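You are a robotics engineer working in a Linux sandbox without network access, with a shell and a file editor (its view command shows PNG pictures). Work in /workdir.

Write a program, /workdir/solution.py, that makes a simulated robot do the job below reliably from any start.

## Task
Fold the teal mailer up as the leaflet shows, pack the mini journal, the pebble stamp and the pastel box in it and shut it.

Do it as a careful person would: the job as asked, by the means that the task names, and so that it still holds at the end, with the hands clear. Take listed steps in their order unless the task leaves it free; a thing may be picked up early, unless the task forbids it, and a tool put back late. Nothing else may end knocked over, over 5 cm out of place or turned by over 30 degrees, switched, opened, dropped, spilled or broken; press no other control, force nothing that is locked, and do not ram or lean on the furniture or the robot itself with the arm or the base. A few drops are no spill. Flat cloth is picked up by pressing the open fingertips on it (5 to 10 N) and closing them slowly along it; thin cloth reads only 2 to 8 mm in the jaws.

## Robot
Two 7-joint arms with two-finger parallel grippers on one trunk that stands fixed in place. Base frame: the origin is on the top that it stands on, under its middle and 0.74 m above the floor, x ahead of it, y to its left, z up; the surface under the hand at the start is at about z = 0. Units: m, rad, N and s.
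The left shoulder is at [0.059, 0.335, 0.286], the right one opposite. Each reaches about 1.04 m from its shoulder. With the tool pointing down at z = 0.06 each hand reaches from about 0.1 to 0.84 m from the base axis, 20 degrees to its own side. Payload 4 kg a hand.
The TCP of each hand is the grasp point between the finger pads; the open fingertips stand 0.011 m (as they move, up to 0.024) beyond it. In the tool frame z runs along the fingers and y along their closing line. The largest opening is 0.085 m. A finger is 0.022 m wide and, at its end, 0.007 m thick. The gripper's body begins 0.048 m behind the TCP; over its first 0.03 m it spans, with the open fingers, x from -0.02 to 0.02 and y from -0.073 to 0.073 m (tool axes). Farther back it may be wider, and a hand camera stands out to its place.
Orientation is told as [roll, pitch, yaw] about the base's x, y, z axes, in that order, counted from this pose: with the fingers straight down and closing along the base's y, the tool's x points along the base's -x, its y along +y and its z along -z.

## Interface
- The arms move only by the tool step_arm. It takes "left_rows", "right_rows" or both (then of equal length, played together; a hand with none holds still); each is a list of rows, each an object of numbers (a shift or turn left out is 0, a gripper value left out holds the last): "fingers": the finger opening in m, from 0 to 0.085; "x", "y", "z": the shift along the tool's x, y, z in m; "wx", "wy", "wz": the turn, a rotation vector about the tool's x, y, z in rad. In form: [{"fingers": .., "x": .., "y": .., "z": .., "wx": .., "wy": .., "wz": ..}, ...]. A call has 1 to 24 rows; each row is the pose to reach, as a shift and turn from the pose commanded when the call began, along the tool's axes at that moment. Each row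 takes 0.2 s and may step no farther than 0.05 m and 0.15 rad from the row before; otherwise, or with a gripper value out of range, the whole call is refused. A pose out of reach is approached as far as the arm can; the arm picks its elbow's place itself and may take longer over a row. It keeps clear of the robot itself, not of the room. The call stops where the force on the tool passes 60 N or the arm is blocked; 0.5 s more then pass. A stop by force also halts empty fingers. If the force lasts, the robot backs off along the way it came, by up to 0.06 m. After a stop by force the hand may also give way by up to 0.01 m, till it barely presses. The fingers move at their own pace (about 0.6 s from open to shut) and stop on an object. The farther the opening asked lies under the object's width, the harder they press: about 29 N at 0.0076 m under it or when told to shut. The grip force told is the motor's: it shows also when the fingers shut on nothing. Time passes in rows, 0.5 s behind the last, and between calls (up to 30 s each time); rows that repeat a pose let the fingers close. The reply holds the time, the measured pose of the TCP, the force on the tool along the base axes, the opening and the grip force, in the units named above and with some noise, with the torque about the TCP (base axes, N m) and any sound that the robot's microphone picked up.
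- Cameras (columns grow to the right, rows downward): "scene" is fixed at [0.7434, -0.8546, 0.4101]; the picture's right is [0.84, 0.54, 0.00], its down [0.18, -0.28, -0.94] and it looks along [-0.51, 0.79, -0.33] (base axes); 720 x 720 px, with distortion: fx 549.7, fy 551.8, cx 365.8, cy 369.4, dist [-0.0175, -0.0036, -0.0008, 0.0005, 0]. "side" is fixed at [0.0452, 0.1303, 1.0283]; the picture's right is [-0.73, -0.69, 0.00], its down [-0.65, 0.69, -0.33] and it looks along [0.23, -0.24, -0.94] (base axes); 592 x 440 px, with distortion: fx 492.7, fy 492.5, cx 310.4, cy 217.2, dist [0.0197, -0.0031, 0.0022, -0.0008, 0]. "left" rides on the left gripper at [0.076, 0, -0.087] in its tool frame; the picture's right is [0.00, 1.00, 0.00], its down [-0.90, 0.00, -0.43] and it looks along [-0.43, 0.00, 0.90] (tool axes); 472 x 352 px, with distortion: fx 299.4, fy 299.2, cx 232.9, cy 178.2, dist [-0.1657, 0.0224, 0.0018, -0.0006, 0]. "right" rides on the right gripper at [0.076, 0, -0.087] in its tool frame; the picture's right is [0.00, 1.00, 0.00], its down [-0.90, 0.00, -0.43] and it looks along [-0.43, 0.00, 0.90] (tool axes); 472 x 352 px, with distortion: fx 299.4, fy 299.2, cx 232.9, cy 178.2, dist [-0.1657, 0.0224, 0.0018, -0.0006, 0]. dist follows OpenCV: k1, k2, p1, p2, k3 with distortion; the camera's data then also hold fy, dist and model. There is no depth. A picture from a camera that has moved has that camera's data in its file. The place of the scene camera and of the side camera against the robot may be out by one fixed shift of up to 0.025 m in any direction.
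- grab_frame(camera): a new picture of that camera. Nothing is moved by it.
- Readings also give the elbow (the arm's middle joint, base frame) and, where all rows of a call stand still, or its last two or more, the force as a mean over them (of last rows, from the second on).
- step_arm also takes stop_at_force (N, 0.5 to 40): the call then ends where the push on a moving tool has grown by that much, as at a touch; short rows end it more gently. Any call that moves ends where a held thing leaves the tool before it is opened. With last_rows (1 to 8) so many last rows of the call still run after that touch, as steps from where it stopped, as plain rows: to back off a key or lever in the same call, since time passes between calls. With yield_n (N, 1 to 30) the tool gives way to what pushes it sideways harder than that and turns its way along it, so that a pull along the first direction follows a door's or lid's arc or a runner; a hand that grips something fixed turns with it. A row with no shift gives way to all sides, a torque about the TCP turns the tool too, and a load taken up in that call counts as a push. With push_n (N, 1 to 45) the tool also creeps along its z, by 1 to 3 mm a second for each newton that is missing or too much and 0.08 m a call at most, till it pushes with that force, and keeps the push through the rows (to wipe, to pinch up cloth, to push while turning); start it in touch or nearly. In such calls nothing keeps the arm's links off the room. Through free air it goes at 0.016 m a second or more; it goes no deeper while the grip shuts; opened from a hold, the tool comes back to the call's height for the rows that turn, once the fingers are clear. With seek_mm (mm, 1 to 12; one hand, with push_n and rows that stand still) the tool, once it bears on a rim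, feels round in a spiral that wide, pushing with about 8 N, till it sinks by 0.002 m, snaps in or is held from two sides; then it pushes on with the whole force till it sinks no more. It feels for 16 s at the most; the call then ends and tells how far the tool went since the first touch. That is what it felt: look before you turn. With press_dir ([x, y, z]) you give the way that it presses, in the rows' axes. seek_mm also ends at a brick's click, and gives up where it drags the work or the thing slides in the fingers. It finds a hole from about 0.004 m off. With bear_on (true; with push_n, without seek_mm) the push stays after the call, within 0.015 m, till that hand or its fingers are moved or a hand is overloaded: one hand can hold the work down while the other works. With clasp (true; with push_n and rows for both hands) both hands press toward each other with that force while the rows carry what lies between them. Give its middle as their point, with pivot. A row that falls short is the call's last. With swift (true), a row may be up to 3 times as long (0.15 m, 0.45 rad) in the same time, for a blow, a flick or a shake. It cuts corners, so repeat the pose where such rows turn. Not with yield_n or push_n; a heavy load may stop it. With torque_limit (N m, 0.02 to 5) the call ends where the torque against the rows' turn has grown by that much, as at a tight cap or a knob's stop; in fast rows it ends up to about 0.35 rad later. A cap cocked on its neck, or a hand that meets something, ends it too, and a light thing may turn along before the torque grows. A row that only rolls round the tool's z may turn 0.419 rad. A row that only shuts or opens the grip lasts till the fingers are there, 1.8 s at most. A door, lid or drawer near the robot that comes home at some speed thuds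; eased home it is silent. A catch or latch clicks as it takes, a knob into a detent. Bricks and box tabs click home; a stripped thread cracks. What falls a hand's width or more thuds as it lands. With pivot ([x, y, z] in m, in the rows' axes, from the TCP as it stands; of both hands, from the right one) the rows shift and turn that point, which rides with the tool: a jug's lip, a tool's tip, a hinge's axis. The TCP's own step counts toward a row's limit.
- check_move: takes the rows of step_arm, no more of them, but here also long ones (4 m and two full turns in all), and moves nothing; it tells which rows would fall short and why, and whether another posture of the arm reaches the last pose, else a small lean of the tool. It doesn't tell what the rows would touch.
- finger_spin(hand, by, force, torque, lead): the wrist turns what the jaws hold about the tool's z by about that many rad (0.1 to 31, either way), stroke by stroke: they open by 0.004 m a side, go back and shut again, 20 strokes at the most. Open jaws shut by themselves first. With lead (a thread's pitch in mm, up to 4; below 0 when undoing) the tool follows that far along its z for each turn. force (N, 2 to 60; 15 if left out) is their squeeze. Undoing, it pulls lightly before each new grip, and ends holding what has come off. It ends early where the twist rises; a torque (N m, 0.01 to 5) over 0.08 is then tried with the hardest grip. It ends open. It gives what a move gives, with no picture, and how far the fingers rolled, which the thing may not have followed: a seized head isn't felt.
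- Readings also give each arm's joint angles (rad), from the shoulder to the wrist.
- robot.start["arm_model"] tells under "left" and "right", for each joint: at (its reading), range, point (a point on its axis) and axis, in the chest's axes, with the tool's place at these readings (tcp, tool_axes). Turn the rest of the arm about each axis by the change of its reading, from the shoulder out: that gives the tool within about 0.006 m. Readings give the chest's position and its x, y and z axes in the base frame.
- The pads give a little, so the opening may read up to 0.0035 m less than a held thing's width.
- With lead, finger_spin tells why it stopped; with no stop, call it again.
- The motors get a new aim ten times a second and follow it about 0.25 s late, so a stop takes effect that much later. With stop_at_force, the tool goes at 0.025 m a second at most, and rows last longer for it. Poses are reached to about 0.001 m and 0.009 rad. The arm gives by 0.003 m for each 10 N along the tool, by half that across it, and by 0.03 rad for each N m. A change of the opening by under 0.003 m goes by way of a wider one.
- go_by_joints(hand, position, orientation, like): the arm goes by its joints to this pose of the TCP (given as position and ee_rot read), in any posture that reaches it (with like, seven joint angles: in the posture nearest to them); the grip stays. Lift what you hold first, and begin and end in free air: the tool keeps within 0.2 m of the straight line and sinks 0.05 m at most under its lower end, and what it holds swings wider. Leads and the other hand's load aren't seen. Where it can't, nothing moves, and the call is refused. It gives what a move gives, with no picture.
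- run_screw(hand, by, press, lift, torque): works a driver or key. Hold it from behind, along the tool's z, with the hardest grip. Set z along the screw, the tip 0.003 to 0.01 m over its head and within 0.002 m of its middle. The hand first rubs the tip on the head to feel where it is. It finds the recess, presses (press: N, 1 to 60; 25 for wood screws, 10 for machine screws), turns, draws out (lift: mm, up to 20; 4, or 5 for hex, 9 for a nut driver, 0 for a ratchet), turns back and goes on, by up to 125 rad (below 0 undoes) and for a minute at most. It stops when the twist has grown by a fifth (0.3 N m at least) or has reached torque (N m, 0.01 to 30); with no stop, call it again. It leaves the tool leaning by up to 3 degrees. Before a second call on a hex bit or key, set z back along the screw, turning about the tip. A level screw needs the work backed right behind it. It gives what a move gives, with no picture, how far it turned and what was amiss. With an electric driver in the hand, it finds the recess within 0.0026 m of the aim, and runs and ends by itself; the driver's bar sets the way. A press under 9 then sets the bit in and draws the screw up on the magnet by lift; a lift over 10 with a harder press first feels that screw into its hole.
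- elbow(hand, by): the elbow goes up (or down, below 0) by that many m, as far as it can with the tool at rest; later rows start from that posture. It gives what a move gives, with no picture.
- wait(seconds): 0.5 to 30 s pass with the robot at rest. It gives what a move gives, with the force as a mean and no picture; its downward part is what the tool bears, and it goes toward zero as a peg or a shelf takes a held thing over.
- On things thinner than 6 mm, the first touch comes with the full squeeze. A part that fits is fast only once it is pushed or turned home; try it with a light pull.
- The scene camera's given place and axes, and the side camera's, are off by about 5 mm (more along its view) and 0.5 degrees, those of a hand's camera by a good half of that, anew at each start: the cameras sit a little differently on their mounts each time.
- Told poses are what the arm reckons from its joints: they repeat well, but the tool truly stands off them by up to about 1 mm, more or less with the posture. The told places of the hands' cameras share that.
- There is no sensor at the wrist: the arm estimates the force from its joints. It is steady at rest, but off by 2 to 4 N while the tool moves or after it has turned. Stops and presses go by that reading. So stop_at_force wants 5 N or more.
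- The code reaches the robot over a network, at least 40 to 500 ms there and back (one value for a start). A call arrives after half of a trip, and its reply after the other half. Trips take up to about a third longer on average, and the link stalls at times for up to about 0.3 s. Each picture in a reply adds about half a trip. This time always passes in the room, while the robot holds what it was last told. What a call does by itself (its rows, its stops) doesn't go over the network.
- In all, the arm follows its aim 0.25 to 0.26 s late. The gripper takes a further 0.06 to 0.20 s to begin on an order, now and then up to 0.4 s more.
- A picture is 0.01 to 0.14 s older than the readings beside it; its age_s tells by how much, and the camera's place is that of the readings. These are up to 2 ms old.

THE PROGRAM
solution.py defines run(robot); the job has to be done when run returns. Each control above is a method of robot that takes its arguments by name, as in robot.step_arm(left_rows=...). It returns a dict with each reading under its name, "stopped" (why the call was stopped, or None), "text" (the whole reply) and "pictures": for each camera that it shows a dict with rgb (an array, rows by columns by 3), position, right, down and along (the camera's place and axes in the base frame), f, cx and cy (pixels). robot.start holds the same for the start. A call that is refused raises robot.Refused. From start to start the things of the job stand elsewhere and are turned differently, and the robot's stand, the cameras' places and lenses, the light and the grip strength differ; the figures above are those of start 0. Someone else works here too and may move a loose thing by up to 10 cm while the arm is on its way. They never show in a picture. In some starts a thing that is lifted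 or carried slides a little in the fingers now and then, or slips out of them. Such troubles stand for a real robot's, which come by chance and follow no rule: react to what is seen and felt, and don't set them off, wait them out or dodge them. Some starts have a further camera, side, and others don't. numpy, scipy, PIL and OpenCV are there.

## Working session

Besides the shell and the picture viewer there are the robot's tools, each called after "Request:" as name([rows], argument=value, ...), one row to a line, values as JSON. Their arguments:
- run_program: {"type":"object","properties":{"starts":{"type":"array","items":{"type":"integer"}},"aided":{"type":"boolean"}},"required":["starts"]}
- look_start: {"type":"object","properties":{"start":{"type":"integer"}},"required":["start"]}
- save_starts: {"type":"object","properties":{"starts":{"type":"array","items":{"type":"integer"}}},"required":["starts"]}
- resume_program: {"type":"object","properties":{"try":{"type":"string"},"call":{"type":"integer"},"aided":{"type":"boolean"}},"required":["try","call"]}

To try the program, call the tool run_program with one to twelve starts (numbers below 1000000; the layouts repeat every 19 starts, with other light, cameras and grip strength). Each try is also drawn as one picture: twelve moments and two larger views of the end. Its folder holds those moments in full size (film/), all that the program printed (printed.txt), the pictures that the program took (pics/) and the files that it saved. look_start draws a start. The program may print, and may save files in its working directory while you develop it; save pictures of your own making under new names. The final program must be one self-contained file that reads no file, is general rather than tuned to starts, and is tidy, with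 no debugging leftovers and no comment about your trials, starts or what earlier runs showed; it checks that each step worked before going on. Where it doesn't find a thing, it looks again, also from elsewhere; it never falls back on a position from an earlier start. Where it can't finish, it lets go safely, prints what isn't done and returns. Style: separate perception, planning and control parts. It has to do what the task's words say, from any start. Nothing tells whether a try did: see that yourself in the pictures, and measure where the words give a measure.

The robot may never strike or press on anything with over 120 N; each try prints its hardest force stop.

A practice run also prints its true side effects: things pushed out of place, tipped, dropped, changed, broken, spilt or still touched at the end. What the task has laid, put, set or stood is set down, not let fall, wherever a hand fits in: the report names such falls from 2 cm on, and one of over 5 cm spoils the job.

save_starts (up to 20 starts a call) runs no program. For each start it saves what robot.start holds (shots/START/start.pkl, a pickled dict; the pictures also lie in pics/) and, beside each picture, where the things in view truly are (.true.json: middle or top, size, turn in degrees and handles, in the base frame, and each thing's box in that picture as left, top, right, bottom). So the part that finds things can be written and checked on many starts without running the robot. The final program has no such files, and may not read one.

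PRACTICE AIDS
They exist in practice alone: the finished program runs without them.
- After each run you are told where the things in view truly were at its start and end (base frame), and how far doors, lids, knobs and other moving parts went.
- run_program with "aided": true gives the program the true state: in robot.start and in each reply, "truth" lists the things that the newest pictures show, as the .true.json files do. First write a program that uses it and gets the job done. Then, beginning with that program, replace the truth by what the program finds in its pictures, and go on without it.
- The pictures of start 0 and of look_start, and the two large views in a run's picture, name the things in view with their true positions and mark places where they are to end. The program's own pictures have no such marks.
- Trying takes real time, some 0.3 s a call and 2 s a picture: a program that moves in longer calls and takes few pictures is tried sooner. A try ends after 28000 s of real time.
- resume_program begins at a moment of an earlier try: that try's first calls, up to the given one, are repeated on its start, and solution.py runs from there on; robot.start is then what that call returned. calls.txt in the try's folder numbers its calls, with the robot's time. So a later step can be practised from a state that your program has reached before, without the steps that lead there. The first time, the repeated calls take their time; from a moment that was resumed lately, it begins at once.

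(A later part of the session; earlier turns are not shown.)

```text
start 1380: the program ran to its end; ended at 1583 s after 935 calls; force stops 0; side effects: none; picture: runs/046_start1380/film.png
truly, at the start (base frame, m): teal mailer middle [0.383, 0.375, 0.002], turned 61.0 degrees; mini journal middle [0.372, 0.629, 0.015], turned -116.0 degrees; teal mailer inside top [0.38, 0.377, 0.003], turned 61.0 degrees; pebble stamp middle [0.279, 0.68, 0.016], turned -125.0 degrees; pastel box middle [0.197, 0.733, 0.015], turned -117.0 degrees; narrow walnut board middle [0.289, 0.677, 0.003], turned -120.0 degrees; teal mailer left inner wall middle [0.287, 0.201, 0.002], turned to 0.0 degrees (shut 90.0, open 0.0); teal mailer left front ear middle [0.401, 0.229, 0.002], turned to -0.0 degrees (shut 90.0, open 0.0); teal mailer left wall top middle [0.304, 0.231, 0.002], turned to 0.0 degrees (shut 90.0, open 0.0); teal mailer left outer wall middle [0.32, 0.261, 0.002], turned to -0.0 degrees (shut 90.0, open 0.0); teal mailer right lid wing middle [0.283, 0.556, 0.002], turned to 0.0 degrees (shut 90.0, open 0.0); teal mailer tuck flap middle [0.158, 0.499, 0.002], turned to -0.0 degrees (shut 90.0, open 0.0); teal mailer left back ear middle [0.249, 0.312, 0.002], turned to 0.0 degrees (shut 90.0, open 0.0); teal mailer right back ear middle [0.365, 0.522, 0.002], turned to 0.0 degrees (shut 90.0, open 0.0); teal mailer front wall middle [0.46, 0.333, 0.002], turned to 0.0 degrees (shut 90.0, open 0.0); teal mailer lid middle [0.23, 0.459, 0.002], turned to -0.0 degrees (shut 90.0, open 0.0)
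truly, at the end (base frame, m): teal mailer middle [0.396, 0.236, 0.002], turned 99.0 degrees; teal mailer right wall top middle [0.381, 0.33, 0.064], turned to 91.7 degrees (shut 90.0, open 0.0); teal mailer lid middle [0.396, 0.236, 0.062], turned to 91.2 degrees (shut 90.0, open 0.0); teal mailer right lid wing middle [0.382, 0.321, 0.039], turned to 93.0 degrees (shut 90.0, open 0.0); teal mailer right inner wall middle [0.382, 0.327, 0.033], turned to 87.6 degrees (shut 90.0, open 0.0); teal mailer right outer wall middle [0.381, 0.334, 0.033], turned to 89.6 degrees (shut 90.0, open 0.0); teal mailer front wall middle [0.453, 0.245, 0.033], turned to 89.1 degrees (shut 90.0, open 0.0); teal mailer tuck flap middle [0.45, 0.245, 0.032], turned to 88.4 degrees (shut 90.0, open 0.0); teal mailer back wall middle [0.341, 0.228, 0.033], turned to 91.2 degrees (shut 90.0, open 0.0); teal mailer left wall top middle [0.411, 0.142, 0.064], turned to 92.7 degrees (shut 90.0, open 0.0); teal mailer left lid wing middle [0.409, 0.15, 0.039], turned to 89.5 degrees (shut 90.0, open 0.0); teal mailer left outer wall middle [0.412, 0.139, 0.033], turned to 89.6 degrees (shut 90.0, open 0.0); yellow t-shirt middle [0.226, -0.58, 0.035], its own corners (two of the hem, then the upper outer ends) [[0.307, -0.585, 0.002], [0.231, -0.603, 0.001], [0.209, -0.482, 0.001], [0.287, -0.653, 0.003]], the middle of its top edge [0.134, -0.527, 0.002], 17% lying open
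truly, parts that move: teal mailer left inner wall turns from 90 (shut) to 0 (open) degrees: 0 at the start, -0.1 to 99.2 on the way, 86.6 at the end; teal mailer left front ear turns from 90 (shut) to 0 (open) degrees: -0 at the start, -70.3 to 152.9 on the way, 89.5 at the end; teal mailer left wall top turns from 90 (shut) to 0 (open) degrees: 0 at the start, -0.3 to 95.9 on the way, 92.7 at the end; teal mailer left outer wall turns from 90 (shut) to 0 (open) degrees: -0 at the start, -0.2 to 90.7 on the way, 89.6 at the end; teal mailer right lid wing turns from 90 (shut) to 0 (open) degrees: 0 at the start, 0 to 158.4 on the way, 93 at the end; teal mailer tuck flap turns from 90 (shut) to 0 (open) degrees: -0 at the start, -10.6 to 104.8 on the way, 88.4 at the end; teal mailer left back ear turns from 90 (shut) to 0 (open) degrees: 0 at the start, -75.6 to 149.1 on the way, 89.5 at the end; teal mailer right back ear turns from 90 (shut) to 0 (open) degrees: 0 at the start, -75.6 to 154.9 on the way, 89.5 at the end

start 1405: the program ran to its end; ended at 1698 s after 984 calls; force stops 0; side effects: none; picture: runs/046_start1405/film.png
truly, at the start (base frame, m): teal mailer middle [0.254, -0.146, 0.002], turned 119.0 degrees; mini journal middle [0.113, 0.161, 0.015], turned 76.0 degrees; teal mailer inside top [0.25, -0.148, 0.003], turned 119.0 degrees; pebble stamp middle [0.214, 0.13, 0.016], turned 67.0 degrees; pastel box middle [0.306, 0.096, 0.015], turned 75.0 degrees; teal mailer left front ear middle [0.388, -0.209, 0.002], turned to -0.0 degrees (shut 90.0, open 0.0); teal mailer left outer wall middle [0.317, -0.26, 0.002], turned to -0.0 degrees (shut 90.0, open 0.0); teal mailer left wall top middle [0.334, -0.291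, 0.002], turned to 0.0 degrees (shut 90.0, open 0.0); teal mailer front wall middle [0.331, -0.104, 0.002], turned to 0.0 degrees (shut 90.0, open 0.0); teal mailer left inner wall middle [0.351, -0.32, 0.002], turned to 0.0 degrees (shut 90.0, open 0.0); teal mailer left back ear middle [0.236, -0.293, 0.002], turned to 0.0 degrees (shut 90.0, open 0.0); narrow walnut board middle [0.204, 0.131, 0.003], turned 72.0 degrees; teal mailer back wall middle [0.177, -0.189, 0.002], turned to -0.0 degrees (shut 90.0, open 0.0); teal mailer right front ear middle [0.271, 0.001, 0.002], turned to -0.0 degrees (shut 90.0, open 0.0); teal mailer right outer wall middle [0.191, -0.033, 0.002], turned to -0.0 degrees (shut 90.0, open 0.0); teal mailer left lid wing middle [0.155, -0.328, 0.002], turned to 0.0 degrees (shut 90.0, open 0.0)
truly, at the end (base frame, m): teal mailer middle [0.277, -0.107, 0.002], turned -91.0 degrees; teal mailer right wall top middle [0.275, -0.202, 0.064], turned to 93.2 degrees (shut 90.0, open 0.0); teal mailer right lid wing middle [0.279, -0.192, 0.039], turned to 93.4 degrees (shut 90.0, open 0.0); teal mailer right outer wall middle [0.275, -0.205, 0.033], turned to 89.6 degrees (shut 90.0, open 0.0); teal mailer right inner wall middle [0.275, -0.198, 0.033], turned to 86.2 degrees (shut 90.0, open 0.0); teal mailer lid middle [0.28, -0.107, 0.062], turned to 93.5 degrees (shut 90.0, open 0.0); teal mailer back wall middle [0.334, -0.108, 0.033], turned to 88.9 degrees (shut 90.0, open 0.0); teal mailer tuck flap middle [0.224, -0.106, 0.032], turned to 85.8 degrees (shut 90.0, open 0.0); teal mailer front wall middle [0.22, -0.106, 0.033], turned to 89.7 degrees (shut 90.0, open 0.0)
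truly, parts that move: teal mailer left front ear turns from 90 (shut) to 0 (open) degrees: -0 at the start, -65.3 to 155.5 on the way, 89.5 at the end; teal mailer left outer wall turns from 90 (shut) to 0 (open) degrees: -0 at the start, -0.2 to 90.5 on the way, 89.6 at the end; teal mailer left wall top turns from 90 (shut) to 0 (open) degrees: 0 at the start, -2.6 to 95.8 on the way, 92.8 at the end; teal mailer front wall turns from 90 (shut) to 0 (open) degrees: 0 at the start, 0 to 158.6 on the way, 89.7 at the end; teal mailer left inner wall turns from 90 (shut) to 0 (open) degrees: 0 at the start, 0 to 110.4 on the way, 86.6 at the end; teal mailer left back ear turns from 90 (shut) to 0 (open) degrees: 0 at the start, -77.4 to 152.5 on the way, 89.5 at the end; teal mailer back wall turns from 90 (shut) to 0 (open) degrees: -0 at the start, -0.2 to 160.8 on the way, 88.9 at the end; teal mailer right front ear turns from 90 (shut) to 0 (open) degrees: -0 at the start, -65.3 to 154.3 on the way, 89.5 at the end

start 1406: the program ran to its end; ended at 1705 s after 930 calls; force stops 0; side effects: none; picture: runs/046_start1406/film.png
truly, at the start (base frame, m): teal mailer middle [0.308, -0.208, 0.002], turned 67.0 degrees; mini journal middle [0.22, 0.233, 0.015], turned 69.0 degrees; teal mailer inside top [0.304, -0.207, 0.003], turned 67.0 degrees; pebble stamp middle [0.317, 0.19, 0.016], turned 60.0 degrees; pastel box middle [0.404, 0.144, 0.015], turned 68.0 degrees; teal mailer front wall middle [0.389, -0.242, 0.002], turned to 0.0 degrees (shut 90.0, open 0.0); teal mailer right front ear middle [0.434, -0.131, 0.002], turned to -0.0 degrees (shut 90.0, open 0.0); narrow walnut board middle [0.307, 0.192, 0.003], turned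 65.0 degrees; teal mailer left front ear middle [0.342, -0.353, 0.002], turned to -0.0 degrees (shut 90.0, open 0.0); teal mailer right outer wall middle [0.358, -0.088, 0.002], turned to -0.0 degrees (shut 90.0, open 0.0); teal mailer right wall top middle [0.372, -0.056, 0.002], turned to 0.0 degrees (shut 90.0, open 0.0); teal mailer right inner wall middle [0.385, -0.025, 0.002], turned to 0.0 degrees (shut 90.0, open 0.0); teal mailer left outer wall middle [0.258, -0.328, 0.002], turned to -0.0 degrees (shut 90.0, open 0.0); teal mailer back wall middle [0.227, -0.174, 0.002], turned to -0.0 degrees (shut 90.0, open 0.0); teal mailer right back ear middle [0.274, -0.064, 0.002], turned to 0.0 degrees (shut 90.0, open 0.0); teal mailer left wall top middle [0.244, -0.361, 0.002], turned to 0.0 degrees (shut 90.0, open 0.0)
truly, at the end (base frame, m): teal mailer middle [0.407, -0.226, 0.002], turned 83.0 degrees; teal mailer left wall top middle [0.396, -0.32, 0.064], turned to 93.4 degrees (shut 90.0, open 0.0); teal mailer lid middle [0.407, -0.226, 0.062], turned to 91.2 degrees (shut 90.0, open 0.0); teal mailer left lid wing middle [0.396, -0.311, 0.039], turned to 92.5 degrees (shut 90.0, open 0.0); teal mailer left outer wall middle [0.396, -0.324, 0.033], turned to 89.6 degrees (shut 90.0, open 0.0); teal mailer left inner wall middle [0.396, -0.317, 0.033], turned to 85.9 degrees (shut 90.0, open 0.0); teal mailer front wall middle [0.464, -0.232, 0.033], turned to 89.0 degrees (shut 90.0, open 0.0); teal mailer tuck flap middle [0.461, -0.232, 0.032], turned to 88.4 degrees (shut 90.0, open 0.0); teal mailer back wall middle [0.352, -0.219, 0.033], turned to 91.2 degrees (shut 90.0, open 0.0); teal mailer right wall top middle [0.418, -0.131, 0.064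], turned to 92.3 degrees (shut 90.0, open 0.0); teal mailer right lid wing middle [0.416, -0.14, 0.039], turned to 91.6 degrees (shut 90.0, open 0.0); teal mailer right inner wall middle [0.418, -0.135, 0.033], turned to 87.1 degrees (shut 90.0, open 0.0); teal mailer right front ear middle [0.45, -0.135, 0.032], turned to 89.5 degrees (shut 90.0, open 0.0); teal mailer right outer wall middle [0.418, -0.128, 0.033], turned to 89.6 degrees (shut 90.0, open 0.0); narrow walnut board middle [0.307, 0.192, 0.003], turned 65.0 degrees
truly, parts that move: teal mailer front wall turns from 90 (shut) to 0 (open) degrees: 0 at the start, 0 to 161.7 on the way, 89 at the end; teal mailer right front ear turns from 90 (shut) to 0 (open) degrees: -0 at the start, -75.5 to 152.8 on the way, 89.5 at the end; teal mailer left front ear turns from 90 (shut) to 0 (open) degrees: -0 at the start, -75.5 to 154 on the way, 89.5 at the end; teal mailer right outer wall turns from 90 (shut) to 0 (open) degrees: -0 at the start, -0.2 to 90.5 on the way, 89.6 at the end; teal mailer right wall top turns from 90 (shut) to 0 (open) degrees: 0 at the start, -2.4 to 98.7 on the way, 92.3 at the end; teal mailer right inner wall turns from 90 (shut) to 0 (open) degrees: 0 at the start, -0.1 to 98.9 on the way, 87.1 at the end; teal mailer left outer wall turns from 90 (shut) to 0 (open) degrees: -0 at the start, -0.2 to 90.5 on the way, 89.6 at the end; teal mailer back wall turns from 90 (shut) to 0 (open) degrees: -0 at the start, -0.1 to 159.8 on the way, 91.2 at the end

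start 1430: the program ran to its end; ended at 2144 s after 1172 calls; force stops 0; side effects: none; picture: runs/046_start1430/film.png
truly, at the start (base frame, m): teal mailer middle [0.287, -0.229, 0.002], turned 89.0 degrees; mini journal middle [0.205, 0.297, 0.015], turned 39.0 degrees; teal mailer inside top [0.283, -0.229, 0.003], turned 89.0 degrees; pebble stamp middle [0.267, 0.211, 0.016], turned 30.0 degrees; pastel box middle [0.319, 0.128, 0.015], turned 38.0 degrees; teal mailer front wall middle [0.375, -0.231, 0.002], turned to 0.0 degrees (shut 90.0, open 0.0); teal mailer left front ear middle [0.371, -0.351, 0.002], turned to -0.0 degrees (shut 90.0, open 0.0); teal mailer right front ear middle [0.377, -0.111, 0.002], turned to -0.0 degrees (shut 90.0, open 0.0); teal mailer left outer wall middle [0.284, -0.359, 0.002], turned to -0.0 degrees (shut 90.0, open 0.0); teal mailer left wall top middle [0.283, -0.394, 0.002], turned to 0.0 degrees (shut 90.0, open 0.0); teal mailer right outer wall middle [0.29, -0.099, 0.002], turned to -0.0 degrees (shut 90.0, open 0.0); narrow walnut board middle [0.26, 0.218, 0.003], turned 35.0 degrees; teal mailer left inner wall middle [0.282, -0.428, 0.002], turned to 0.0 degrees (shut 90.0, open 0.0); teal mailer right wall top middle [0.291, -0.064, 0.002], turned to 0.0 degrees (shut 90.0, open 0.0); teal mailer back wall middle [0.199, -0.227, 0.002], turned to -0.0 degrees (shut 90.0, open 0.0); teal mailer right inner wall middle [0.292, -0.03, 0.002], turned to 0.0 degrees (shut 90.0, open 0.0)
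truly, at the end (base frame, m): teal mailer middle [0.345, -0.222, 0.002], turned -82.0 degrees; teal mailer tuck flap middle [0.283, -0.23, 0.12], turned to 48.4 degrees (shut 90.0, open 0.0); teal mailer right lid wing middle [0.353, -0.308, 0.077], turned to 91.4 degrees (shut 90.0, open 0.0); teal mailer lid middle [0.354, -0.22, 0.096], turned to 54.1 degrees (shut 90.0, open 0.0); teal mailer right wall top middle [0.358, -0.316, 0.064], turned to 92.3 degrees (shut 90.0, open 0.0); teal mailer right outer wall middle [0.358, -0.319, 0.033], turned to 89.6 degrees (shut 90.0, open 0.0); teal mailer back wall middle [0.4, -0.214, 0.033], turned to 91.2 degrees (shut 90.0, open 0.0); teal mailer left lid wing middle [0.329, -0.136, 0.077], turned to 89.7 degrees (shut 90.0, open 0.0); teal mailer front wall middle [0.289, -0.229, 0.033], turned to 91.2 degrees (shut 90.0, open 0.0); teal mailer left wall top middle [0.331, -0.127, 0.064], turned to 92.9 degrees (shut 90.0, open 0.0); teal mailer left outer wall middle [0.331, -0.124, 0.033], turned to 89.6 degrees (shut 90.0, open 0.0); narrow walnut board middle [0.26, 0.218, 0.003], turned 35.0 degrees
truly, parts that move: teal mailer front wall turns from 90 (shut) to 0 (open) degrees: 0 at the start, 0 to 161.5 on the way, 91.2 at the end; teal mailer left front ear turns from 90 (shut) to 0 (open) degrees: -0 at the start, -74.7 to 152.6 on the way, 89.5 at the end; teal mailer right front ear turns from 90 (shut) to 0 (open) degrees: -0 at the start, -74.7 to 152.4 on the way, 89.5 at the end; teal mailer left outer wall turns from 90 (shut) to 0 (open) degrees: -0 at the start, -0.1 to 90.6 on the way, 89.6 at the end; teal mailer left wall top turns from 90 (shut) to 0 (open) degrees: 0 at the start, 0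 to 98.6 on the way, 92.9 at the end; teal mailer right outer wall turns from 90 (shut) to 0 (open) degrees: -0 at the start, -0.2 to 90.4 on the way, 89.6 at the end; teal mailer left inner wall turns from 90 (shut) to 0 (open) degrees: 0 at the start, -0.9 to 99 on the way, 86.3 at the end; teal mailer right wall top turns from 90 (shut) to 0 (open) degrees: 0 at the start, -1.1 to 99 on the way, 92.3 at the end

start 1451: the program ran to its end; ended at 1685 s after 975 calls; force stops 0; side effects: none; picture: runs/046_start1451/film.png
truly, at the start (base frame, m): teal mailer middle [0.256, -0.434, 0.002], turned -27.0 degrees; mini journal middle [0.58, -0.495, 0.015], turned 102.0 degrees; teal mailer inside top [0.257, -0.431, 0.003], turned -27.0 degrees; pebble stamp middle [0.685, -0.478, 0.016], turned 93.0 degrees; pastel box middle [0.782, -0.468, 0.015], turned 101.0 degrees; leaflet middle [0.57, -0.063, 0.133], turned -54.0 degrees; teal mailer right inner wall middle [0.433, -0.526, 0.002], turned to 0.0 degrees (shut 90.0, open 0.0); teal mailer right wall top middle [0.402, -0.51, 0.002], turned to 0.0 degrees (shut 90.0, open 0.0); teal mailer right outer wall middle [0.371, -0.494, 0.002], turned to -0.0 degrees (shut 90.0, open 0.0); teal mailer right front ear middle [0.323, -0.566, 0.002], turned to -0.0 degrees (shut 90.0, open 0.0); teal mailer tuck flap middle [0.373, -0.206, 0.002], turned to -0.0 degrees (shut 90.0, open 0.0); teal mailer right back ear middle [0.402, -0.412, 0.002], turned to 0.0 degrees (shut 90.0, open 0.0); narrow walnut board middle [0.675, -0.482, 0.003], turned 98.0 degrees; teal mailer lid middle [0.335, -0.279, 0.002], turned to -0.0 degrees (shut 90.0, open 0.0); teal mailer front wall middle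 [0.215, -0.512, 0.002], turned to 0.0 degrees (shut 90.0, open 0.0); teal mailer right lid wing middle [0.434, -0.33, 0.002], turned to 0.0 degrees (shut 90.0, open 0.0)
truly, at the end (base frame, m): teal mailer middle [0.415, -0.218, 0.002], turned 137.0 degrees; teal mailer left wall top middle [0.484, -0.283, 0.064], turned to 93.2 degrees (shut 90.0, open 0.0); teal mailer lid middle [0.415, -0.218, 0.062], turned to 91.2 degrees (shut 90.0, open 0.0); teal mailer left lid wing middle [0.476, -0.278, 0.039], turned to 93.0 degrees (shut 90.0, open 0.0); teal mailer back wall middle [0.376, -0.259, 0.033], turned to 91.2 degrees (shut 90.0, open 0.0); teal mailer left outer wall middle [0.486, -0.286, 0.033], turned to 89.6 degrees (shut 90.0, open 0.0); teal mailer right wall top middle [0.345, -0.153, 0.064], turned to 92.9 degrees (shut 90.0, open 0.0); teal mailer tuck flap middle [0.452, -0.179, 0.032], turned to 88.4 degrees (shut 90.0, open 0.0); teal mailer front wall middle [0.454, -0.177, 0.033], turned to 89.1 degrees (shut 90.0, open 0.0); teal mailer right lid wing middle [0.351, -0.159, 0.039], turned to 89.6 degrees (shut 90.0, open 0.0); teal mailer right inner wall middle [0.348, -0.155, 0.033], turned to 86.4 degrees (shut 90.0, open 0.0); teal mailer right outer wall middle [0.343, -0.15, 0.033], turned to 89.6 degrees (shut 90.0, open 0.0); leaflet middle [0.57, -0.063, 0.133], turned -54.0 degrees
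truly, parts that move: teal mailer right inner wall turns from 90 (shut) to 0 (open) degrees: 0 at the start, -0.1 to 98.6 on the way, 86.4 at the end; teal mailer right wall top turns from 90 (shut) to 0 (open) degrees: 0 at the start, -0.1 to 99 on the way, 92.9 at the end; teal mailer right outer wall turns from 90 (shut) to 0 (open) degrees: -0 at the start, -0.2 to 90.5 on the way, 89.6 at the end; teal mailer right front ear turns from 90 (shut) to 0 (open) degrees: -0 at the start, -63.5 to 155.2 on the way, 89.7 at the end; teal mailer tuck flap turns from 90 (shut) to 0 (open) degrees: -0 at the start, -10.7 to 108.8 on the way, 88.4 at the end; teal mailer right back ear turns from 90 (shut) to 0 (open) degrees: 0 at the start, -76.9 to 153.9 on the way, 89.5 at the end; teal mailer lid turns from 90 (shut) to 0 (open) degrees: -0 at the start, -68.9 to 91.2 on the way, 91.2 at the end; teal mailer front wall turns from 90 (shut) to 0 (open) degrees: 0 at the start, 0 to 158.1 on the way, 89.1 at the end

start 1471: the program ran to its end; ended at 1502 s after 909 calls; force stops 0; side effects: none; picture: runs/046_start1471/film.png
truly, at the start (base frame, m): teal mailer middle [0.388, -0.19, 0.002], turned 115.0 degrees; mini journal middle [0.319, 0.313, 0.015], turned 14.0 degrees; teal mailer inside top [0.384, -0.192, 0.003], turned 115.0 degrees; pebble stamp middle [0.338, 0.209, 0.016], turned 5.0 degrees; pastel box middle [0.351, 0.112, 0.015], turned 13.0 degrees; narrow walnut board middle [0.335, 0.219, 0.003], turned 10.0 degrees; teal mailer front wall middle [0.468, -0.153, 0.002], turned to 0.0 degrees (shut 90.0, open 0.0); teal mailer right front ear middle [0.417, -0.045, 0.002], turned to -0.0 degrees (shut 90.0, open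 0.0); teal mailer right outer wall middle [0.334, -0.072, 0.002], turned to -0.0 degrees (shut 90.0, open 0.0); teal mailer left front ear middle [0.517, -0.263, 0.002], turned to -0.0 degrees (shut 90.0, open 0.0); teal mailer back wall middle [0.308, -0.227, 0.002], turned to -0.0 degrees (shut 90.0, open 0.0); teal mailer left outer wall middle [0.442, -0.308, 0.002], turned to -0.0 degrees (shut 90.0, open 0.0); teal mailer right wall top middle [0.319, -0.04, 0.002], turned to 0.0 degrees (shut 90.0, open 0.0); teal mailer right back ear middle [0.259, -0.117, 0.002], turned to 0.0 degrees (shut 90.0, open 0.0); teal mailer left wall top middle [0.457, -0.34, 0.002], turned to 0.0 degrees (shut 90.0, open 0.0); teal mailer left back ear middle [0.359, -0.335, 0.002], turned to 0.0 degrees (shut 90.0, open 0.0)
truly, at the end (base frame, m): teal mailer middle [0.39, -0.238, 0.002], turned 80.0 degrees; teal mailer left wall top middle [0.374, -0.332, 0.064], turned to 91.7 degrees (shut 90.0, open 0.0); teal mailer lid middle [0.39, -0.238, 0.062], turned to 91.2 degrees (shut 90.0, open 0.0); teal mailer left lid wing middle [0.374, -0.322, 0.039], turned to 93.5 degrees (shut 90.0, open 0.0); teal mailer left front ear middle [0.407, -0.338, 0.034], turned to 89.5 degrees (shut 90.0, open 0.0); teal mailer left inner wall middle [0.374, -0.328, 0.033], turned to 87.6 degrees (shut 90.0, open 0.0); teal mailer left outer wall middle [0.373, -0.335, 0.033], turned to 89.6 degrees (shut 90.0, open 0.0); teal mailer front wall middle [0.449, -0.248, 0.033], turned to 84.6 degrees (shut 90.0, open 0.0); teal mailer tuck flap middle [0.443, -0.247, 0.032], turned to 88.3 degrees (shut 90.0, open 0.0); teal mailer right wall top middle [0.406, -0.144, 0.064], turned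 to 93.2 degrees (shut 90.0, open 0.0); teal mailer back wall middle [0.335, -0.228, 0.033], turned to 91.2 degrees (shut 90.0, open 0.0); teal mailer right lid wing middle [0.404, -0.153, 0.039], turned to 91.8 degrees (shut 90.0, open 0.0); teal mailer right front ear middle [0.44, -0.15, 0.034], turned to 89.5 degrees (shut 90.0, open 0.0); teal mailer right inner wall middle [0.406, -0.148, 0.033], turned to 86.2 degrees (shut 90.0, open 0.0); teal mailer right outer wall middle [0.407, -0.141, 0.033], turned to 89.6 degrees (shut 90.0, open 0.0); narrow walnut board middle [0.335, 0.218, 0.003], turned 10.0 degrees
truly, parts that move: teal mailer front wall turns from 90 (shut) to 0 (open) degrees: 0 at the start, 0 to 160.3 on the way, 84.6 at the end; teal mailer right front ear turns from 90 (shut) to 0 (open) degrees: -0 at the start, -70.7 to 153.7 on the way, 89.5 at the end; teal mailer right outer wall turns from 90 (shut) to 0 (open) degrees: -0 at the start, -0.2 to 90.5 on the way, 89.6 at the end; teal mailer left front ear turns from 90 (shut) to 0 (open) degrees: -0 at the start, -70.7 to 153.3 on the way, 89.5 at the end; teal mailer back wall turns from 90 (shut) to 0 (open) degrees: -0 at the start, -0.1 to 160 on the way, 91.2 at the end; teal mailer left outer wall turns from 90 (shut) to 0 (open) degrees: -0 at the start, -0.1 to 90.5 on the way, 89.6 at the end; teal mailer right wall top turns from 90 (shut) to 0 (open) degrees: 0 at the start, -2.2 to 99.1 on the way, 93.2 at the end; teal mailer right back ear turns from 90 (shut) to 0 (open) degrees: 0 at the start, -75 to 152.8 on the way, 89.5 at the end

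start 1491: the program ran to its end; ended at 1881 s after 951 calls; force stops 0; side effects: none; picture: runs/046_start1491/film.png
truly, at the start (base frame, m): teal mailer middle [0.238, 0.247, 0.002], turned 109.0 degrees; mini journal middle [0.28, 0.578, 0.015], turned -160.0 degrees; teal mailer inside top [0.234, 0.246, 0.003], turned 109.0 degrees; pebble stamp middle [0.249, 0.679, 0.016], turned -169.0 degrees; pastel box middle [0.227, 0.775, 0.015], turned -161.0 degrees; teal mailer left inner wall middle [0.304, 0.059, 0.002], turned to 0.0 degrees (shut 90.0, open 0.0); teal mailer left wall top middle [0.292, 0.092, 0.002], turned to 0.0 degrees (shut 90.0, open 0.0); teal mailer left front ear middle [0.359, 0.163, 0.002], turned to -0.0 degrees (shut 90.0, open 0.0); teal mailer left outer wall middle [0.281, 0.125, 0.002], turned to -0.0 degrees (shut 90.0, open 0.0); teal mailer left back ear middle [0.196, 0.106, 0.002], turned to 0.0 degrees (shut 90.0, open 0.0); teal mailer front wall middle [0.321, 0.276, 0.002], turned to 0.0 degrees (shut 90.0, open 0.0); narrow walnut board middle [0.254, 0.67, 0.003], turned -164.0 degrees; teal mailer left lid wing middle [0.109, 0.086, 0.002], turned to 0.0 degrees (shut 90.0, open 0.0); teal mailer back wall middle [0.155, 0.218, 0.002], turned to -0.0 degrees (shut 90.0, open 0.0); teal mailer right inner wall middle [0.172, 0.435, 0.002], turned to 0.0 degrees (shut 90.0, open 0.0)
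truly, at the end (base frame, m): teal mailer middle [0.35, 0.217, 0.002], turned -102.0 degrees; teal mailer left wall top middle [0.37, 0.31, 0.064], turned to 93.2 degrees (shut 90.0, open 0.0); teal mailer lid middle [0.35, 0.217, 0.062], turned to 91.2 degrees (shut 90.0, open 0.0); teal mailer left lid wing middle [0.369, 0.302, 0.039], turned to 91.0 degrees (shut 90.0, open 0.0); teal mailer left outer wall middle [0.371, 0.313, 0.033], turned to 89.6 degrees (shut 90.0, open 0.0); teal mailer back wall middle [0.405, 0.205, 0.033], turned to 91.2 degrees (shut 90.0, open 0.0); teal mailer front wall middle [0.294, 0.229, 0.033], turned to 89.1 degrees (shut 90.0, open 0.0); teal mailer right wall top middle [0.33, 0.124, 0.064], turned to 91.5 degrees (shut 90.0, open 0.0); teal mailer right inner wall middle [0.331, 0.128, 0.033], turned to 87.8 degrees (shut 90.0, open 0.0); teal mailer right outer wall middle [0.329, 0.121, 0.033], turned to 89.6 degrees (shut 90.0, open 0.0)
truly, parts that move: teal mailer left inner wall turns from 90 (shut) to 0 (open) degrees: 0 at the start, -0.1 to 110.9 on the way, 86.1 at the end; teal mailer left wall top turns from 90 (shut) to 0 (open) degrees: 0 at the start, -2.3 to 99 on the way, 93.2 at the end; teal mailer left front ear turns from 90 (shut) to 0 (open) degrees: -0 at the start, -68.4 to 155.1 on the way, 89.5 at the end; teal mailer left outer wall turns from 90 (shut) to 0 (open) degrees: -0 at the start, -0.1 to 90.4 on the way, 89.6 at the end; teal mailer left back ear turns from 90 (shut) to 0 (open) degrees: 0 at the start, -76.4 to 151.1 on the way, 89.5 at the end; teal mailer front wall turns from 90 (shut) to 0 (open) degrees: 0 at the start, 0 to 159.6 on the way, 89.1 at the end; teal mailer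 left lid wing turns from 90 (shut) to 0 (open) degrees: 0 at the start, 0 to 156.5 on the way, 91 at the end; teal mailer back wall turns from 90 (shut) to 0 (open) degrees: -0 at the start, -0.1 to 160.5 on the way, 91.2 at the end

start 1512: the program ran to its end; ended at 1715 s after 908 calls; force stops 0; side effects: none; picture: runs/046_start1512/film.png
truly, at the start (base frame, m): teal mailer middle [0.381, 0.294, 0.002], turned 64.0 degrees; mini journal middle [0.183, 0.587, 0.015], turned -176.0 degrees; teal mailer inside top [0.377, 0.296, 0.003], turned 64.0 degrees; pebble stamp middle [0.181, 0.693, 0.016], turned 175.0 degrees; pastel box middle [0.185, 0.791, 0.015], turned -177.0 degrees; teal mailer right inner wall middle [0.469, 0.472, 0.002], turned to 0.0 degrees (shut 90.0, open 0.0); teal mailer left inner wall middle [0.292, 0.115, 0.002], turned to 0.0 degrees (shut 90.0, open 0.0); teal mailer left front ear middle [0.405, 0.148, 0.002], turned to -0.0 degrees (shut 90.0, open 0.0); teal mailer right wall top middle [0.454, 0.441, 0.002], turned to 0.0 degrees (shut 90.0, open 0.0); teal mailer left wall top middle [0.307, 0.146, 0.002], turned to 0.0 degrees (shut 90.0, open 0.0); teal mailer left outer wall middle [0.323, 0.177, 0.002], turned to -0.0 degrees (shut 90.0, open 0.0); teal mailer right outer wall middle [0.439, 0.41, 0.002], turned to -0.0 degrees (shut 90.0, open 0.0); teal mailer right back ear middle [0.356, 0.44, 0.002], turned to 0.0 degrees (shut 90.0, open 0.0); teal mailer right front ear middle [0.512, 0.363, 0.002], turned to -0.0 degrees (shut 90.0, open 0.0); teal mailer left back ear middle [0.25, 0.225, 0.002], turned to 0.0 degrees (shut 90.0, open 0.0); teal mailer front wall middle [0.459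, 0.255, 0.002], turned to 0.0 degrees (shut 90.0, open 0.0)
truly, at the end (base frame, m): teal mailer middle [0.382, 0.241, 0.002], turned 97.0 degrees; teal mailer right wall top middle [0.37, 0.336, 0.064], turned to 92.6 degrees (shut 90.0, open 0.0); teal mailer lid middle [0.382, 0.241, 0.062], turned to 91.2 degrees (shut 90.0, open 0.0); teal mailer right lid wing middle [0.37, 0.325, 0.039], turned to 95.3 degrees (shut 90.0, open 0.0); teal mailer right front ear middle [0.404, 0.34, 0.034], turned to 89.5 degrees (shut 90.0, open 0.0); teal mailer right inner wall middle [0.37, 0.332, 0.033], turned to 86.7 degrees (shut 90.0, open 0.0); teal mailer right outer wall middle [0.369, 0.339, 0.033], turned to 89.6 degrees (shut 90.0, open 0.0); teal mailer front wall middle [0.441, 0.249, 0.033], turned to 84.7 degrees (shut 90.0, open 0.0); teal mailer tuck flap middle [0.436, 0.248, 0.032], turned to 88.3 degrees (shut 90.0, open 0.0); teal mailer left wall top middle [0.394, 0.147, 0.064], turned to 92.3 degrees (shut 90.0, open 0.0); teal mailer back wall middle [0.327, 0.234, 0.033], turned to 91.2 degrees (shut 90.0, open 0.0); teal mailer left front ear middle [0.428, 0.151, 0.034], turned to 89.5 degrees (shut 90.0, open 0.0); teal mailer left inner wall middle [0.394, 0.151, 0.033], turned to 87.1 degrees (shut 90.0, open 0.0); teal mailer left outer wall middle [0.395, 0.143, 0.033], turned to 89.6 degrees (shut 90.0, open 0.0); yellow t-shirt middle [0.226, -0.58, 0.035], its own corners (two of the hem, then the upper outer ends) [[0.307, -0.585, 0.002], [0.231, -0.603, 0.001], [0.209, -0.482, 0.001], [0.287, -0.653, 0.003]], the middle of its top edge [0.134, -0.527, 0.002], 17% lying open
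truly, parts that move: teal mailer right inner wall turns from 90 (shut) to 0 (open) degrees: 0 at the start, -0.1 to 98.7 on the way, 86.7 at the end; teal mailer left inner wall turns from 90 (shut) to 0 (open) degrees: 0 at the start, -0.2 to 108.9 on the way, 87.1 at the end; teal mailer left front ear turns from 90 (shut) to 0 (open) degrees: -0 at the start, -63.4 to 157.7 on the way, 89.5 at the end; teal mailer right wall top turns from 90 (shut) to 0 (open) degrees: 0 at the start, 0 to 99.3 on the way, 92.6 at the end; teal mailer left wall top turns from 90 (shut) to 0 (open) degrees: 0 at the start, -2.9 to 99.3 on the way, 92.3 at the end; teal mailer left outer wall turns from 90 (shut) to 0 (open) degrees: -0 at the start, -0.1 to 90.5 on the way, 89.6 at the end; teal mailer right outer wall turns from 90 (shut) to 0 (open) degrees: -0 at the start, -0.2 to 90.5 on the way, 89.6 at the end; teal mailer right back ear turns from 90 (shut) to 0 (open) degrees: 0 at the start, -77.9 to 150.2 on the way, 89.5 at the end

start 1536: the program ran to its end; ended at 1695 s after 989 calls; force stops 0; side effects: none; picture: runs/046_start1536/film.png
truly, at the start (base frame, m): teal mailer middle [0.269, -0.389, 0.002], turned -31.0 degrees; mini journal middle [0.65, -0.439, 0.015], turned -7.0 degrees; teal mailer inside top [0.271, -0.386, 0.003], turned -31.0 degrees; pebble stamp middle [0.632, -0.543, 0.016], turned -16.0 degrees; pastel box middle [0.61, -0.639, 0.015], turned -8.0 degrees; leaflet middle [0.663, -0.104, 0.133], turned -39.0 degrees; teal mailer right inner wall middle [0.44, -0.491, 0.002], turned to 0.0 degrees (shut 90.0, open 0.0); teal mailer right front ear middle [0.328, -0.525, 0.002], turned to -0.0 degrees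 (shut 90.0, open 0.0); teal mailer right wall top middle [0.411, -0.473, 0.002], turned to 0.0 degrees (shut 90.0, open 0.0); teal mailer right outer wall middle [0.381, -0.456, 0.002], turned to -0.0 degrees (shut 90.0, open 0.0); teal mailer right back ear middle [0.417, -0.376, 0.002], turned to 0.0 degrees (shut 90.0, open 0.0); narrow walnut board middle [0.632, -0.533, 0.003], turned -11.0 degrees; teal mailer front wall middle [0.224, -0.464, 0.002], turned to 0.0 degrees (shut 90.0, open 0.0); teal mailer tuck flap middle [0.401, -0.168, 0.002], turned to -0.0 degrees (shut 90.0, open 0.0); teal mailer back wall middle [0.315, -0.313, 0.002], turned to -0.0 degrees (shut 90.0, open 0.0); teal mailer right lid wing middle [0.454, -0.295, 0.002], turned to 0.0 degrees (shut 90.0, open 0.0)
truly, at the end (base frame, m): teal mailer middle [0.437, -0.225, 0.002], turned 127.0 degrees; teal mailer left wall top middle [0.494, -0.301, 0.064], turned to 94.2 degrees (shut 90.0, open 0.0); teal mailer lid middle [0.437, -0.225, 0.062], turned to 91.2 degrees (shut 90.0, open 0.0); teal mailer left lid wing middle [0.488, -0.294, 0.039], turned to 93.0 degrees (shut 90.0, open 0.0); teal mailer back wall middle [0.393, -0.258, 0.033], turned to 91.2 degrees (shut 90.0, open 0.0); teal mailer left inner wall middle [0.492, -0.298, 0.033], turned to 85.2 degrees (shut 90.0, open 0.0); teal mailer left outer wall middle [0.497, -0.303, 0.033], turned to 89.6 degrees (shut 90.0, open 0.0); teal mailer right wall top middle [0.38, -0.149, 0.064], turned to 92.9 degrees (shut 90.0, open 0.0); teal mailer tuck flap middle [0.48, -0.192, 0.032], turned to 88.4 degrees (shut 90.0, open 0.0); teal mailer front wall middle [0.483, -0.19, 0.033], turned to 88.8 degrees (shut 90.0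, open 0.0); teal mailer right lid wing middle [0.385, -0.157, 0.039], turned to 92.2 degrees (shut 90.0, open 0.0); teal mailer right inner wall middle [0.382, -0.152, 0.033], turned to 86.4 degrees (shut 90.0, open 0.0); teal mailer right outer wall middle [0.378, -0.146, 0.033], turned to 89.6 degrees (shut 90.0, open 0.0); leaflet middle [0.663, -0.104, 0.133], turned -39.0 degrees
truly, parts that move: teal mailer right inner wall turns from 90 (shut) to 0 (open) degrees: 0 at the start, -0.2 to 98.7 on the way, 86.4 at the end; teal mailer right front ear turns from 90 (shut) to 0 (open) degrees: -0 at the start, -36.4 to 153.8 on the way, 89.6 at the end; teal mailer right wall top turns from 90 (shut) to 0 (open) degrees: 0 at the start, -2.2 to 99.4 on the way, 92.9 at the end; teal mailer right outer wall turns from 90 (shut) to 0 (open) degrees: -0 at the start, -0.2 to 90.5 on the way, 89.6 at the end; teal mailer right back ear turns from 90 (shut) to 0 (open) degrees: 0 at the start, -74.2 to 155.1 on the way, 89.5 at the end; teal mailer front wall turns from 90 (shut) to 0 (open) degrees: 0 at the start, 0 to 150.6 on the way, 88.8 at the end; teal mailer tuck flap turns from 90 (shut) to 0 (open) degrees: -0 at the start, -22.3 to 103.9 on the way, 88.4 at the end; teal mailer back wall turns from 90 (shut) to 0 (open) degrees: -0 at the start, -0.1 to 159.8 on the way, 91.2 at the end
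```

```bash
cd /workdir; for d in runs/046_*; do echo "== $d"; grep -E "Attempt|Stopped|MISMATCH|The push|Trace" $d/log.txt | cut -c1-130; done; python3 dev/lg2.py runs/046_start1312 | sed 's/<[^>]*>//g' | cut -c1-420 | tail -12
```

```text
== runs/046_start1312
Attempt 1 failed: stopped in row 7 (left hand): the force on the tool passed its limit at 60 N (the readings are from after the st
Attempt 2 failed: stopped in row 7 (left hand): the force on the tool passed its limit at 60 N (the readings are from after the st
== runs/046_start1334
Attempt 1 failed: stopped in row 7 (left hand): the force on the tool passed its limit at 60 N (the readings are from after the st
Attempt 2 failed: stopped in row 3 (left hand): the force on the tool passed its limit at 60 N (the readings are from after the st
Attempt 1 failed: couldn't roll the left inner wall
Attempt 2 failed: couldn't roll the left inner wall
Attempt 3 failed: couldn't roll the left inner wall
Attempt 4 failed: couldn't roll the left inner wall
Attempt 5 failed: couldn't roll the left inner wall
Stopped (too many failed attempts). Not done: fold it up, pack it, shut it.
== runs/046_start1359
== runs/046_start1380
Attempt 1 failed: the pastel box isn't where it was
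== runs/046_start1405
== runs/046_start1406
== runs/046_start1430
Attempt 1 failed: couldn't prise the tuck flap
Attempt 1 failed: couldn't shut the lid
Attempt 2 failed: couldn't shut the lid
Attempt 3 failed: couldn't shut the lid
Attempt 4 failed: couldn't shut the lid
Attempt 5 failed: couldn't shut the lid
Stopped (too many failed attempts). Not done: shut it.
== runs/046_start1451
== runs/046_start1471
Attempt 1 failed: the pebble stamp isn't in the hand
== runs/046_start1491
== runs/046_start1512
== runs/046_start1536
Attempt 1 failed: the mailer isn't where it was
== runs/046_start1312
calibrate False 6 [-9. -7.9 0. ]  f:journal 0.88 [-1.8 1.4 -1. ] f:pastel 0.91 [-6.7 -7.9 0. ] f:stamp 0.86 [-1.3 1.5 -1. ] f:board 0.64 [-3.4 4.4 0. ] calibrate True 12 [0.8 -1. -0.2]  f:journal 0.87 [2.3 -1.3 -1. ] f:pastel 0.88 [2.4 -0.8 0. ] f:stamp 0.86 [2.2 -0.5 -1. ] f:board 0.66 [2. -0.2 0. ] m25r lever31 m12l lever4 
#prise front wall c88 m25r lever31 BOX 144 -129 -6.7 H35/17 .in w0 stopped in row 7 (left hand): FORCE 60 N H36/18 Attempt 1 failed: stopped in row 7 (left hand): FORCE 60 N 
#prise front wall c118 BOX 139 -132 -5.4 L L VF0 m25r lever31 H37/17 .in w0 stopped in row 7 (left hand): FORCE 60 N H37/18 Attempt 2 failed: stopped in row 7 (left hand): FORCE 60 N 
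#prise front wall c161 BOX 134 -134 -3.7 L L VF0 m25r lever31 H36/18 .in[9 0 2] w0 .lift[7 0 2] w0 .in[4 0 2] w0 .lift[2 -1 0] w0 front=50 BOX 130 -136 -2.0 VT56 
```

```bash
cd /workdir && python3 dev/lg2.py runs/046_start1334 | cut -c1-420 | tail -9;  python3 dev/lg2.py runs/046_start1430 | cut -c1-520 | tail -10
```

```text
#prise left inner wall c478 m-1000N SLIDE from [0.301 -0.398 -0.6 ] lid=-38 back=79 BOX 439 -192 43.5 SLID to [0.44 -0.191 0.762] t989 m23r H32/27 BOX 441 -194 43.4 .in[1 -11 4] w0 .lift[1 -6 7] w0 liw=54 VT58 
#raise left outer wall c526 m30r H38/25 low=48 liw=30 VT49 
#iron left wall top c550 m30r H38/24 P32/14 -11 back=81 low=50 lwt=45 liw=34 VT40 
#roll left inner wall c576 m30r H39/24 .shut[-1 -1 -2] w9 P27/11 -10 <0.03 1. 0.2 -0.1 lwt:90/44 liw:90/63> back=86 low=51 lfe=89 liw=63 BOX 442 -197 43.7 L L <0.04 1.2 1. -0.  low:22/51 lwt:100/44 liw:90/63> <0.03 0.9 0.2 -0.2 liw:42/63> VF50 Attempt 1 failed: couldn't roll the left inner wall 
#roll left inner wall c618 m30r <0.03 0.7 -0.1 -0.2 liw:44/63> H39/26 .shut[-1 -1 -3] w9 P28/13 -8 <0.03 1.1 0.2 0.  lwt:90/45 liw:90/65> back=87 low=50 liw=65 BOX 443 -199 43.7 L L <0.03 0.8 0.2 -0.5 liw:42/65> VF49 Attempt 2 failed: couldn't roll the left inner wall 
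#roll left inner wall c664 m30r <0.03 0.6 0.1 -0.3 liw:46/65> H36/25 .shut[0 -1 -3] w9 P31/13 -8 <0.03 1.2 -0.2 -0.3 lwt:90/45 liw:90/66> L L <0.04 0.9 1. -0.4 low:9/51 lwt:100/45 liw:90/66> <0.03 0.7 0.3 -0.5 liw:40/66> VF49 Attempt 3 failed: couldn't roll the left inner wall 
#roll left inner wall c711 m30r <0.03 0.4 -0.1 -0.5 liw:45/66> H37/25 <0.03 0.5 0.1 -0.1 liw:46/66> BOX 445 -201 43.7 .shut[-1 -1 -3] w9 P29/13 -8 <0.03 0.7 0.4 -0.3 lwt:90/45 liw:90/66> lbe=88 L L <0.03 1. 0.6 -0.3 lwt:100/45 liw:91/66> <0.03 0.7 0.3 -0.4 liw:41/66> VF49 Attempt 4 failed: couldn't roll the left inner wall 
#roll left inner wall c758 m30r <0.03 0.5 0.2 -0.5 liw:46/66> H36/25 <0.03 0.9 0.5 -0.3 liw:46/66> BOX 447 -204 44.0 .shut[0 -1 -3] w9 P29/13 -8 <0.03 1. -0. -0.3 lwt:90/45 liw:90/67> L L <0.04 1.1 1. 0.1 low:20/50 lwt:100/45 liw:90/67> <0.03 0.8 0.1 -0.  liw:42/67> VF49 Attempt 5 failed: couldn't roll the left inner wall Stopped (too many failed attempts). Not done: fold it up, pack it, shut it. 
#end c807 
#pack pastel box c779 L f:pastel 0.89 [2.8 0.3 -2. ] f:pastel 0.88 [-0.5 -0.1 -0.5] . w40 z31 TOUCH min 2 48 z3 yaw-0; pas 0 -21 z3 yaw-0 L f:pastel 0.92 [-0.3 -0.6 -0.5] m31l L f:pastel 0.88 [1.4 -0.2 -0.5] min 2 48 z3 yaw-0; pas 1 -56 z3 yaw-0 
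#pack pebble stamp c843 L f:stamp 0.87 [-1. -1.2 -1.5] f:stamp 0.81 [-1. 1.8 -1.5] . w36 z39 TOUCH min 2 48 z3 yaw-0; pas 1 -56 z3 yaw-0; peb -10 -6 z3 yaw-0 tilt3 L f:stamp 0.84 [1.1 -0.8 -0.5] min 3 54 z3 yaw-1; pas 1 -58 z3 yaw1; peb -11 -6 z3 yaw-0 
#clear mini journal c892 L f:journal 0.88 [0.5 -1.1 0.5] over5.9 L f:journal 0.88 [0.5 -1.1 0.5] m30l H38/15 .in w0 .in[0 0 4] w0 .lift[0 3 4] w0 L f:journal 0.85 [1.1 -0.6 0.5] min 3 46 z3 yaw-1; pas 1 -58 z3 yaw1; peb -11 -6 z3 yaw-0 
#clear pastel box c940 L f:pastel 0.87 [-0.3 -0.3 0. ] over2.4 m30l H37/14 .in w0 .in[0 0 4] w0 .lift[-1 1 4] w0 L f:pastel 0.86 [0.9 -0.7 -1.5] min 2 46 z3 yaw-1; pas 0 -56 z3 yaw1; peb -10 -6 z3 yaw-0 
#shut lid c974 m26l H36/14 <0.03 1.7 0.7 -0.2 tuck:111/48> back=91 lid=53 tuck=48 L L < BAD0.02 1.5 0.5 -0.4 > VF55 Attempt 1 failed: couldn't shut the lid 
#shut lid c1011 m30l H37/15 <0.03 1.2 0.5 -0.3 tuck:112/48> BOX 347 -222 -173.5 L L < BAD0.02 1.4 0.1 -0.3 > VF55 Attempt 2 failed: couldn't shut the lid 
#shut lid c1050 m30l H38/15 <0.03 1.9 0.4 -0.5 tuck:112/48> L L < BAD0.02 1. 0.3 -0.5 > VF55 Attempt 3 failed: couldn't shut the lid 
#shut lid c1089 m30l H38/15 <0.03 1.8 0.6 -0.4 tuck:112/48> BOX 346 -222 -172.5 L L < BAD0.02 1.4 0.4 -0.2 > VF55 Attempt 4 failed: couldn't shut the lid 
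#shut lid c1128 m30l H36/13 <0.01 2.3 -0.7 0.3 > <0.03 1.5 0.2 -0.2 tuck:112/48> L L < BAD0.02 1.6 0.1 -0.4 > VF55 Attempt 5 failed: couldn't shut the lid Stopped (too many failed attempts). Not done: shut it. 
#end c1171 min 1 46 z3 yaw-3; pas -5 -55 z3 yaw-1; peb -14 -4 z3 yaw-2
```

```bash
cd /workdir && tail -c 700 runs/046_start1312/log.txt; sed -n '205,222p' runs/046_start1312/calls.txt | cut -c1-260; tail -2 runs/046_start1312/calls.txt | cut -c1-250; ls runs/046_start1430/pics | tail -3; for d in runs/046_*; do echo -n "$d: "; python3 dev/lg2.py $d | sed 's/<[^>]*>//g' | grep -E "^#fold tuck" | sed 's/BOX [-0-9. ]*//g' | cut -c1-150; done; echo; grep -h -o "lwt=[0-9]*\|rwt=[0-9]*" runs/04[6]*/log.txt runs/03[346]*/log.txt | cut -c5- | awk '$1<80' | sort -n | uniq -c | tr '\n' ';' | tr -s ' '
```

```text
evel)
    yield from chunks
    yield from chunks
    yield from chunks
    yield _floatstr(value)
          ~~~~~~~~~^^^^^^^
RecursionError: maximum recursion depth exceeded

205 490.9 s grab_frame
206 491.1 s grab_frame
207 491.2 s grab_frame
208 491.4 s grab_frame
209 501.2 s go_by_joints
210 502.7 s go_by_joints
211 505.0 s go_by_joints
212 507.4 s go_by_joints
213 509.8 s go_by_joints
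214 512.7 s go_by_joints
215 517.7 s go_by_joints
216 520.3 s go_by_joints
217 522.8 s go_by_joints
218 524.9 s go_by_joints
219 526.4 s go_by_joints
220 529.2 s step_arm
221 530.4 s step_arm
222 531.4 s step_arm
1193 1490.8 s step_arm
1194 1491.7 s step_arm
996_right.png
999_left.json
999_left.png
runs/046_start1312: runs/046_start1334: runs/046_start1359: #fold tuck flap c635 m29r back=85 lid=-33 tuck=58 VT55 
runs/046_start1380: #fold tuck flap c635 m30r tuck=58 lid=-32 back=85 rwt=92 VT53 
runs/046_start1405: #fold tuck flap c691 m15r liw=86 lwt=93 back=85 lid=-32 tuck=58 VT58 
runs/046_start1406: #fold tuck flap c618 m30r back=85 lid=-31 tuck=56 VT55 
runs/046_start1430: #fold tuck flap c677 m16r rwt=94 riw=87 back=87 lid=-34 tuck=59 VT59 
runs/046_start1451: #fold tuck flap c669 m4r SLIDE from [0.43 -0.21 -5.577]  SLID to [0.414 -0.217 -5.488] t1245 m26r  tuck=58 lid=-38 VT55 
runs/046_start1471: #fold tuck flap c608 m29l liw=88 back=85 lwt=92 lid=-31 tuck=57 VT55 
runs/046_start1491: #fold tuck flap c653 m23l  riw=88 back=87 lid=-34 tuck=59 rwt=92 VT59 
runs/046_start1512: #fold tuck flap c623 m30r   back=87 lid=-33 tuck=56 VT54 
runs/046_start1536: #fold tuck flap c688 m30r tuck=57 back=87 lid=-34 VT53 

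 22 2; 5 3; 1 4; 1 41; 1 45; 1 50; 1 54; 1 55; 2 56; 5 57; 23 58; 31 59; 3 60;
```

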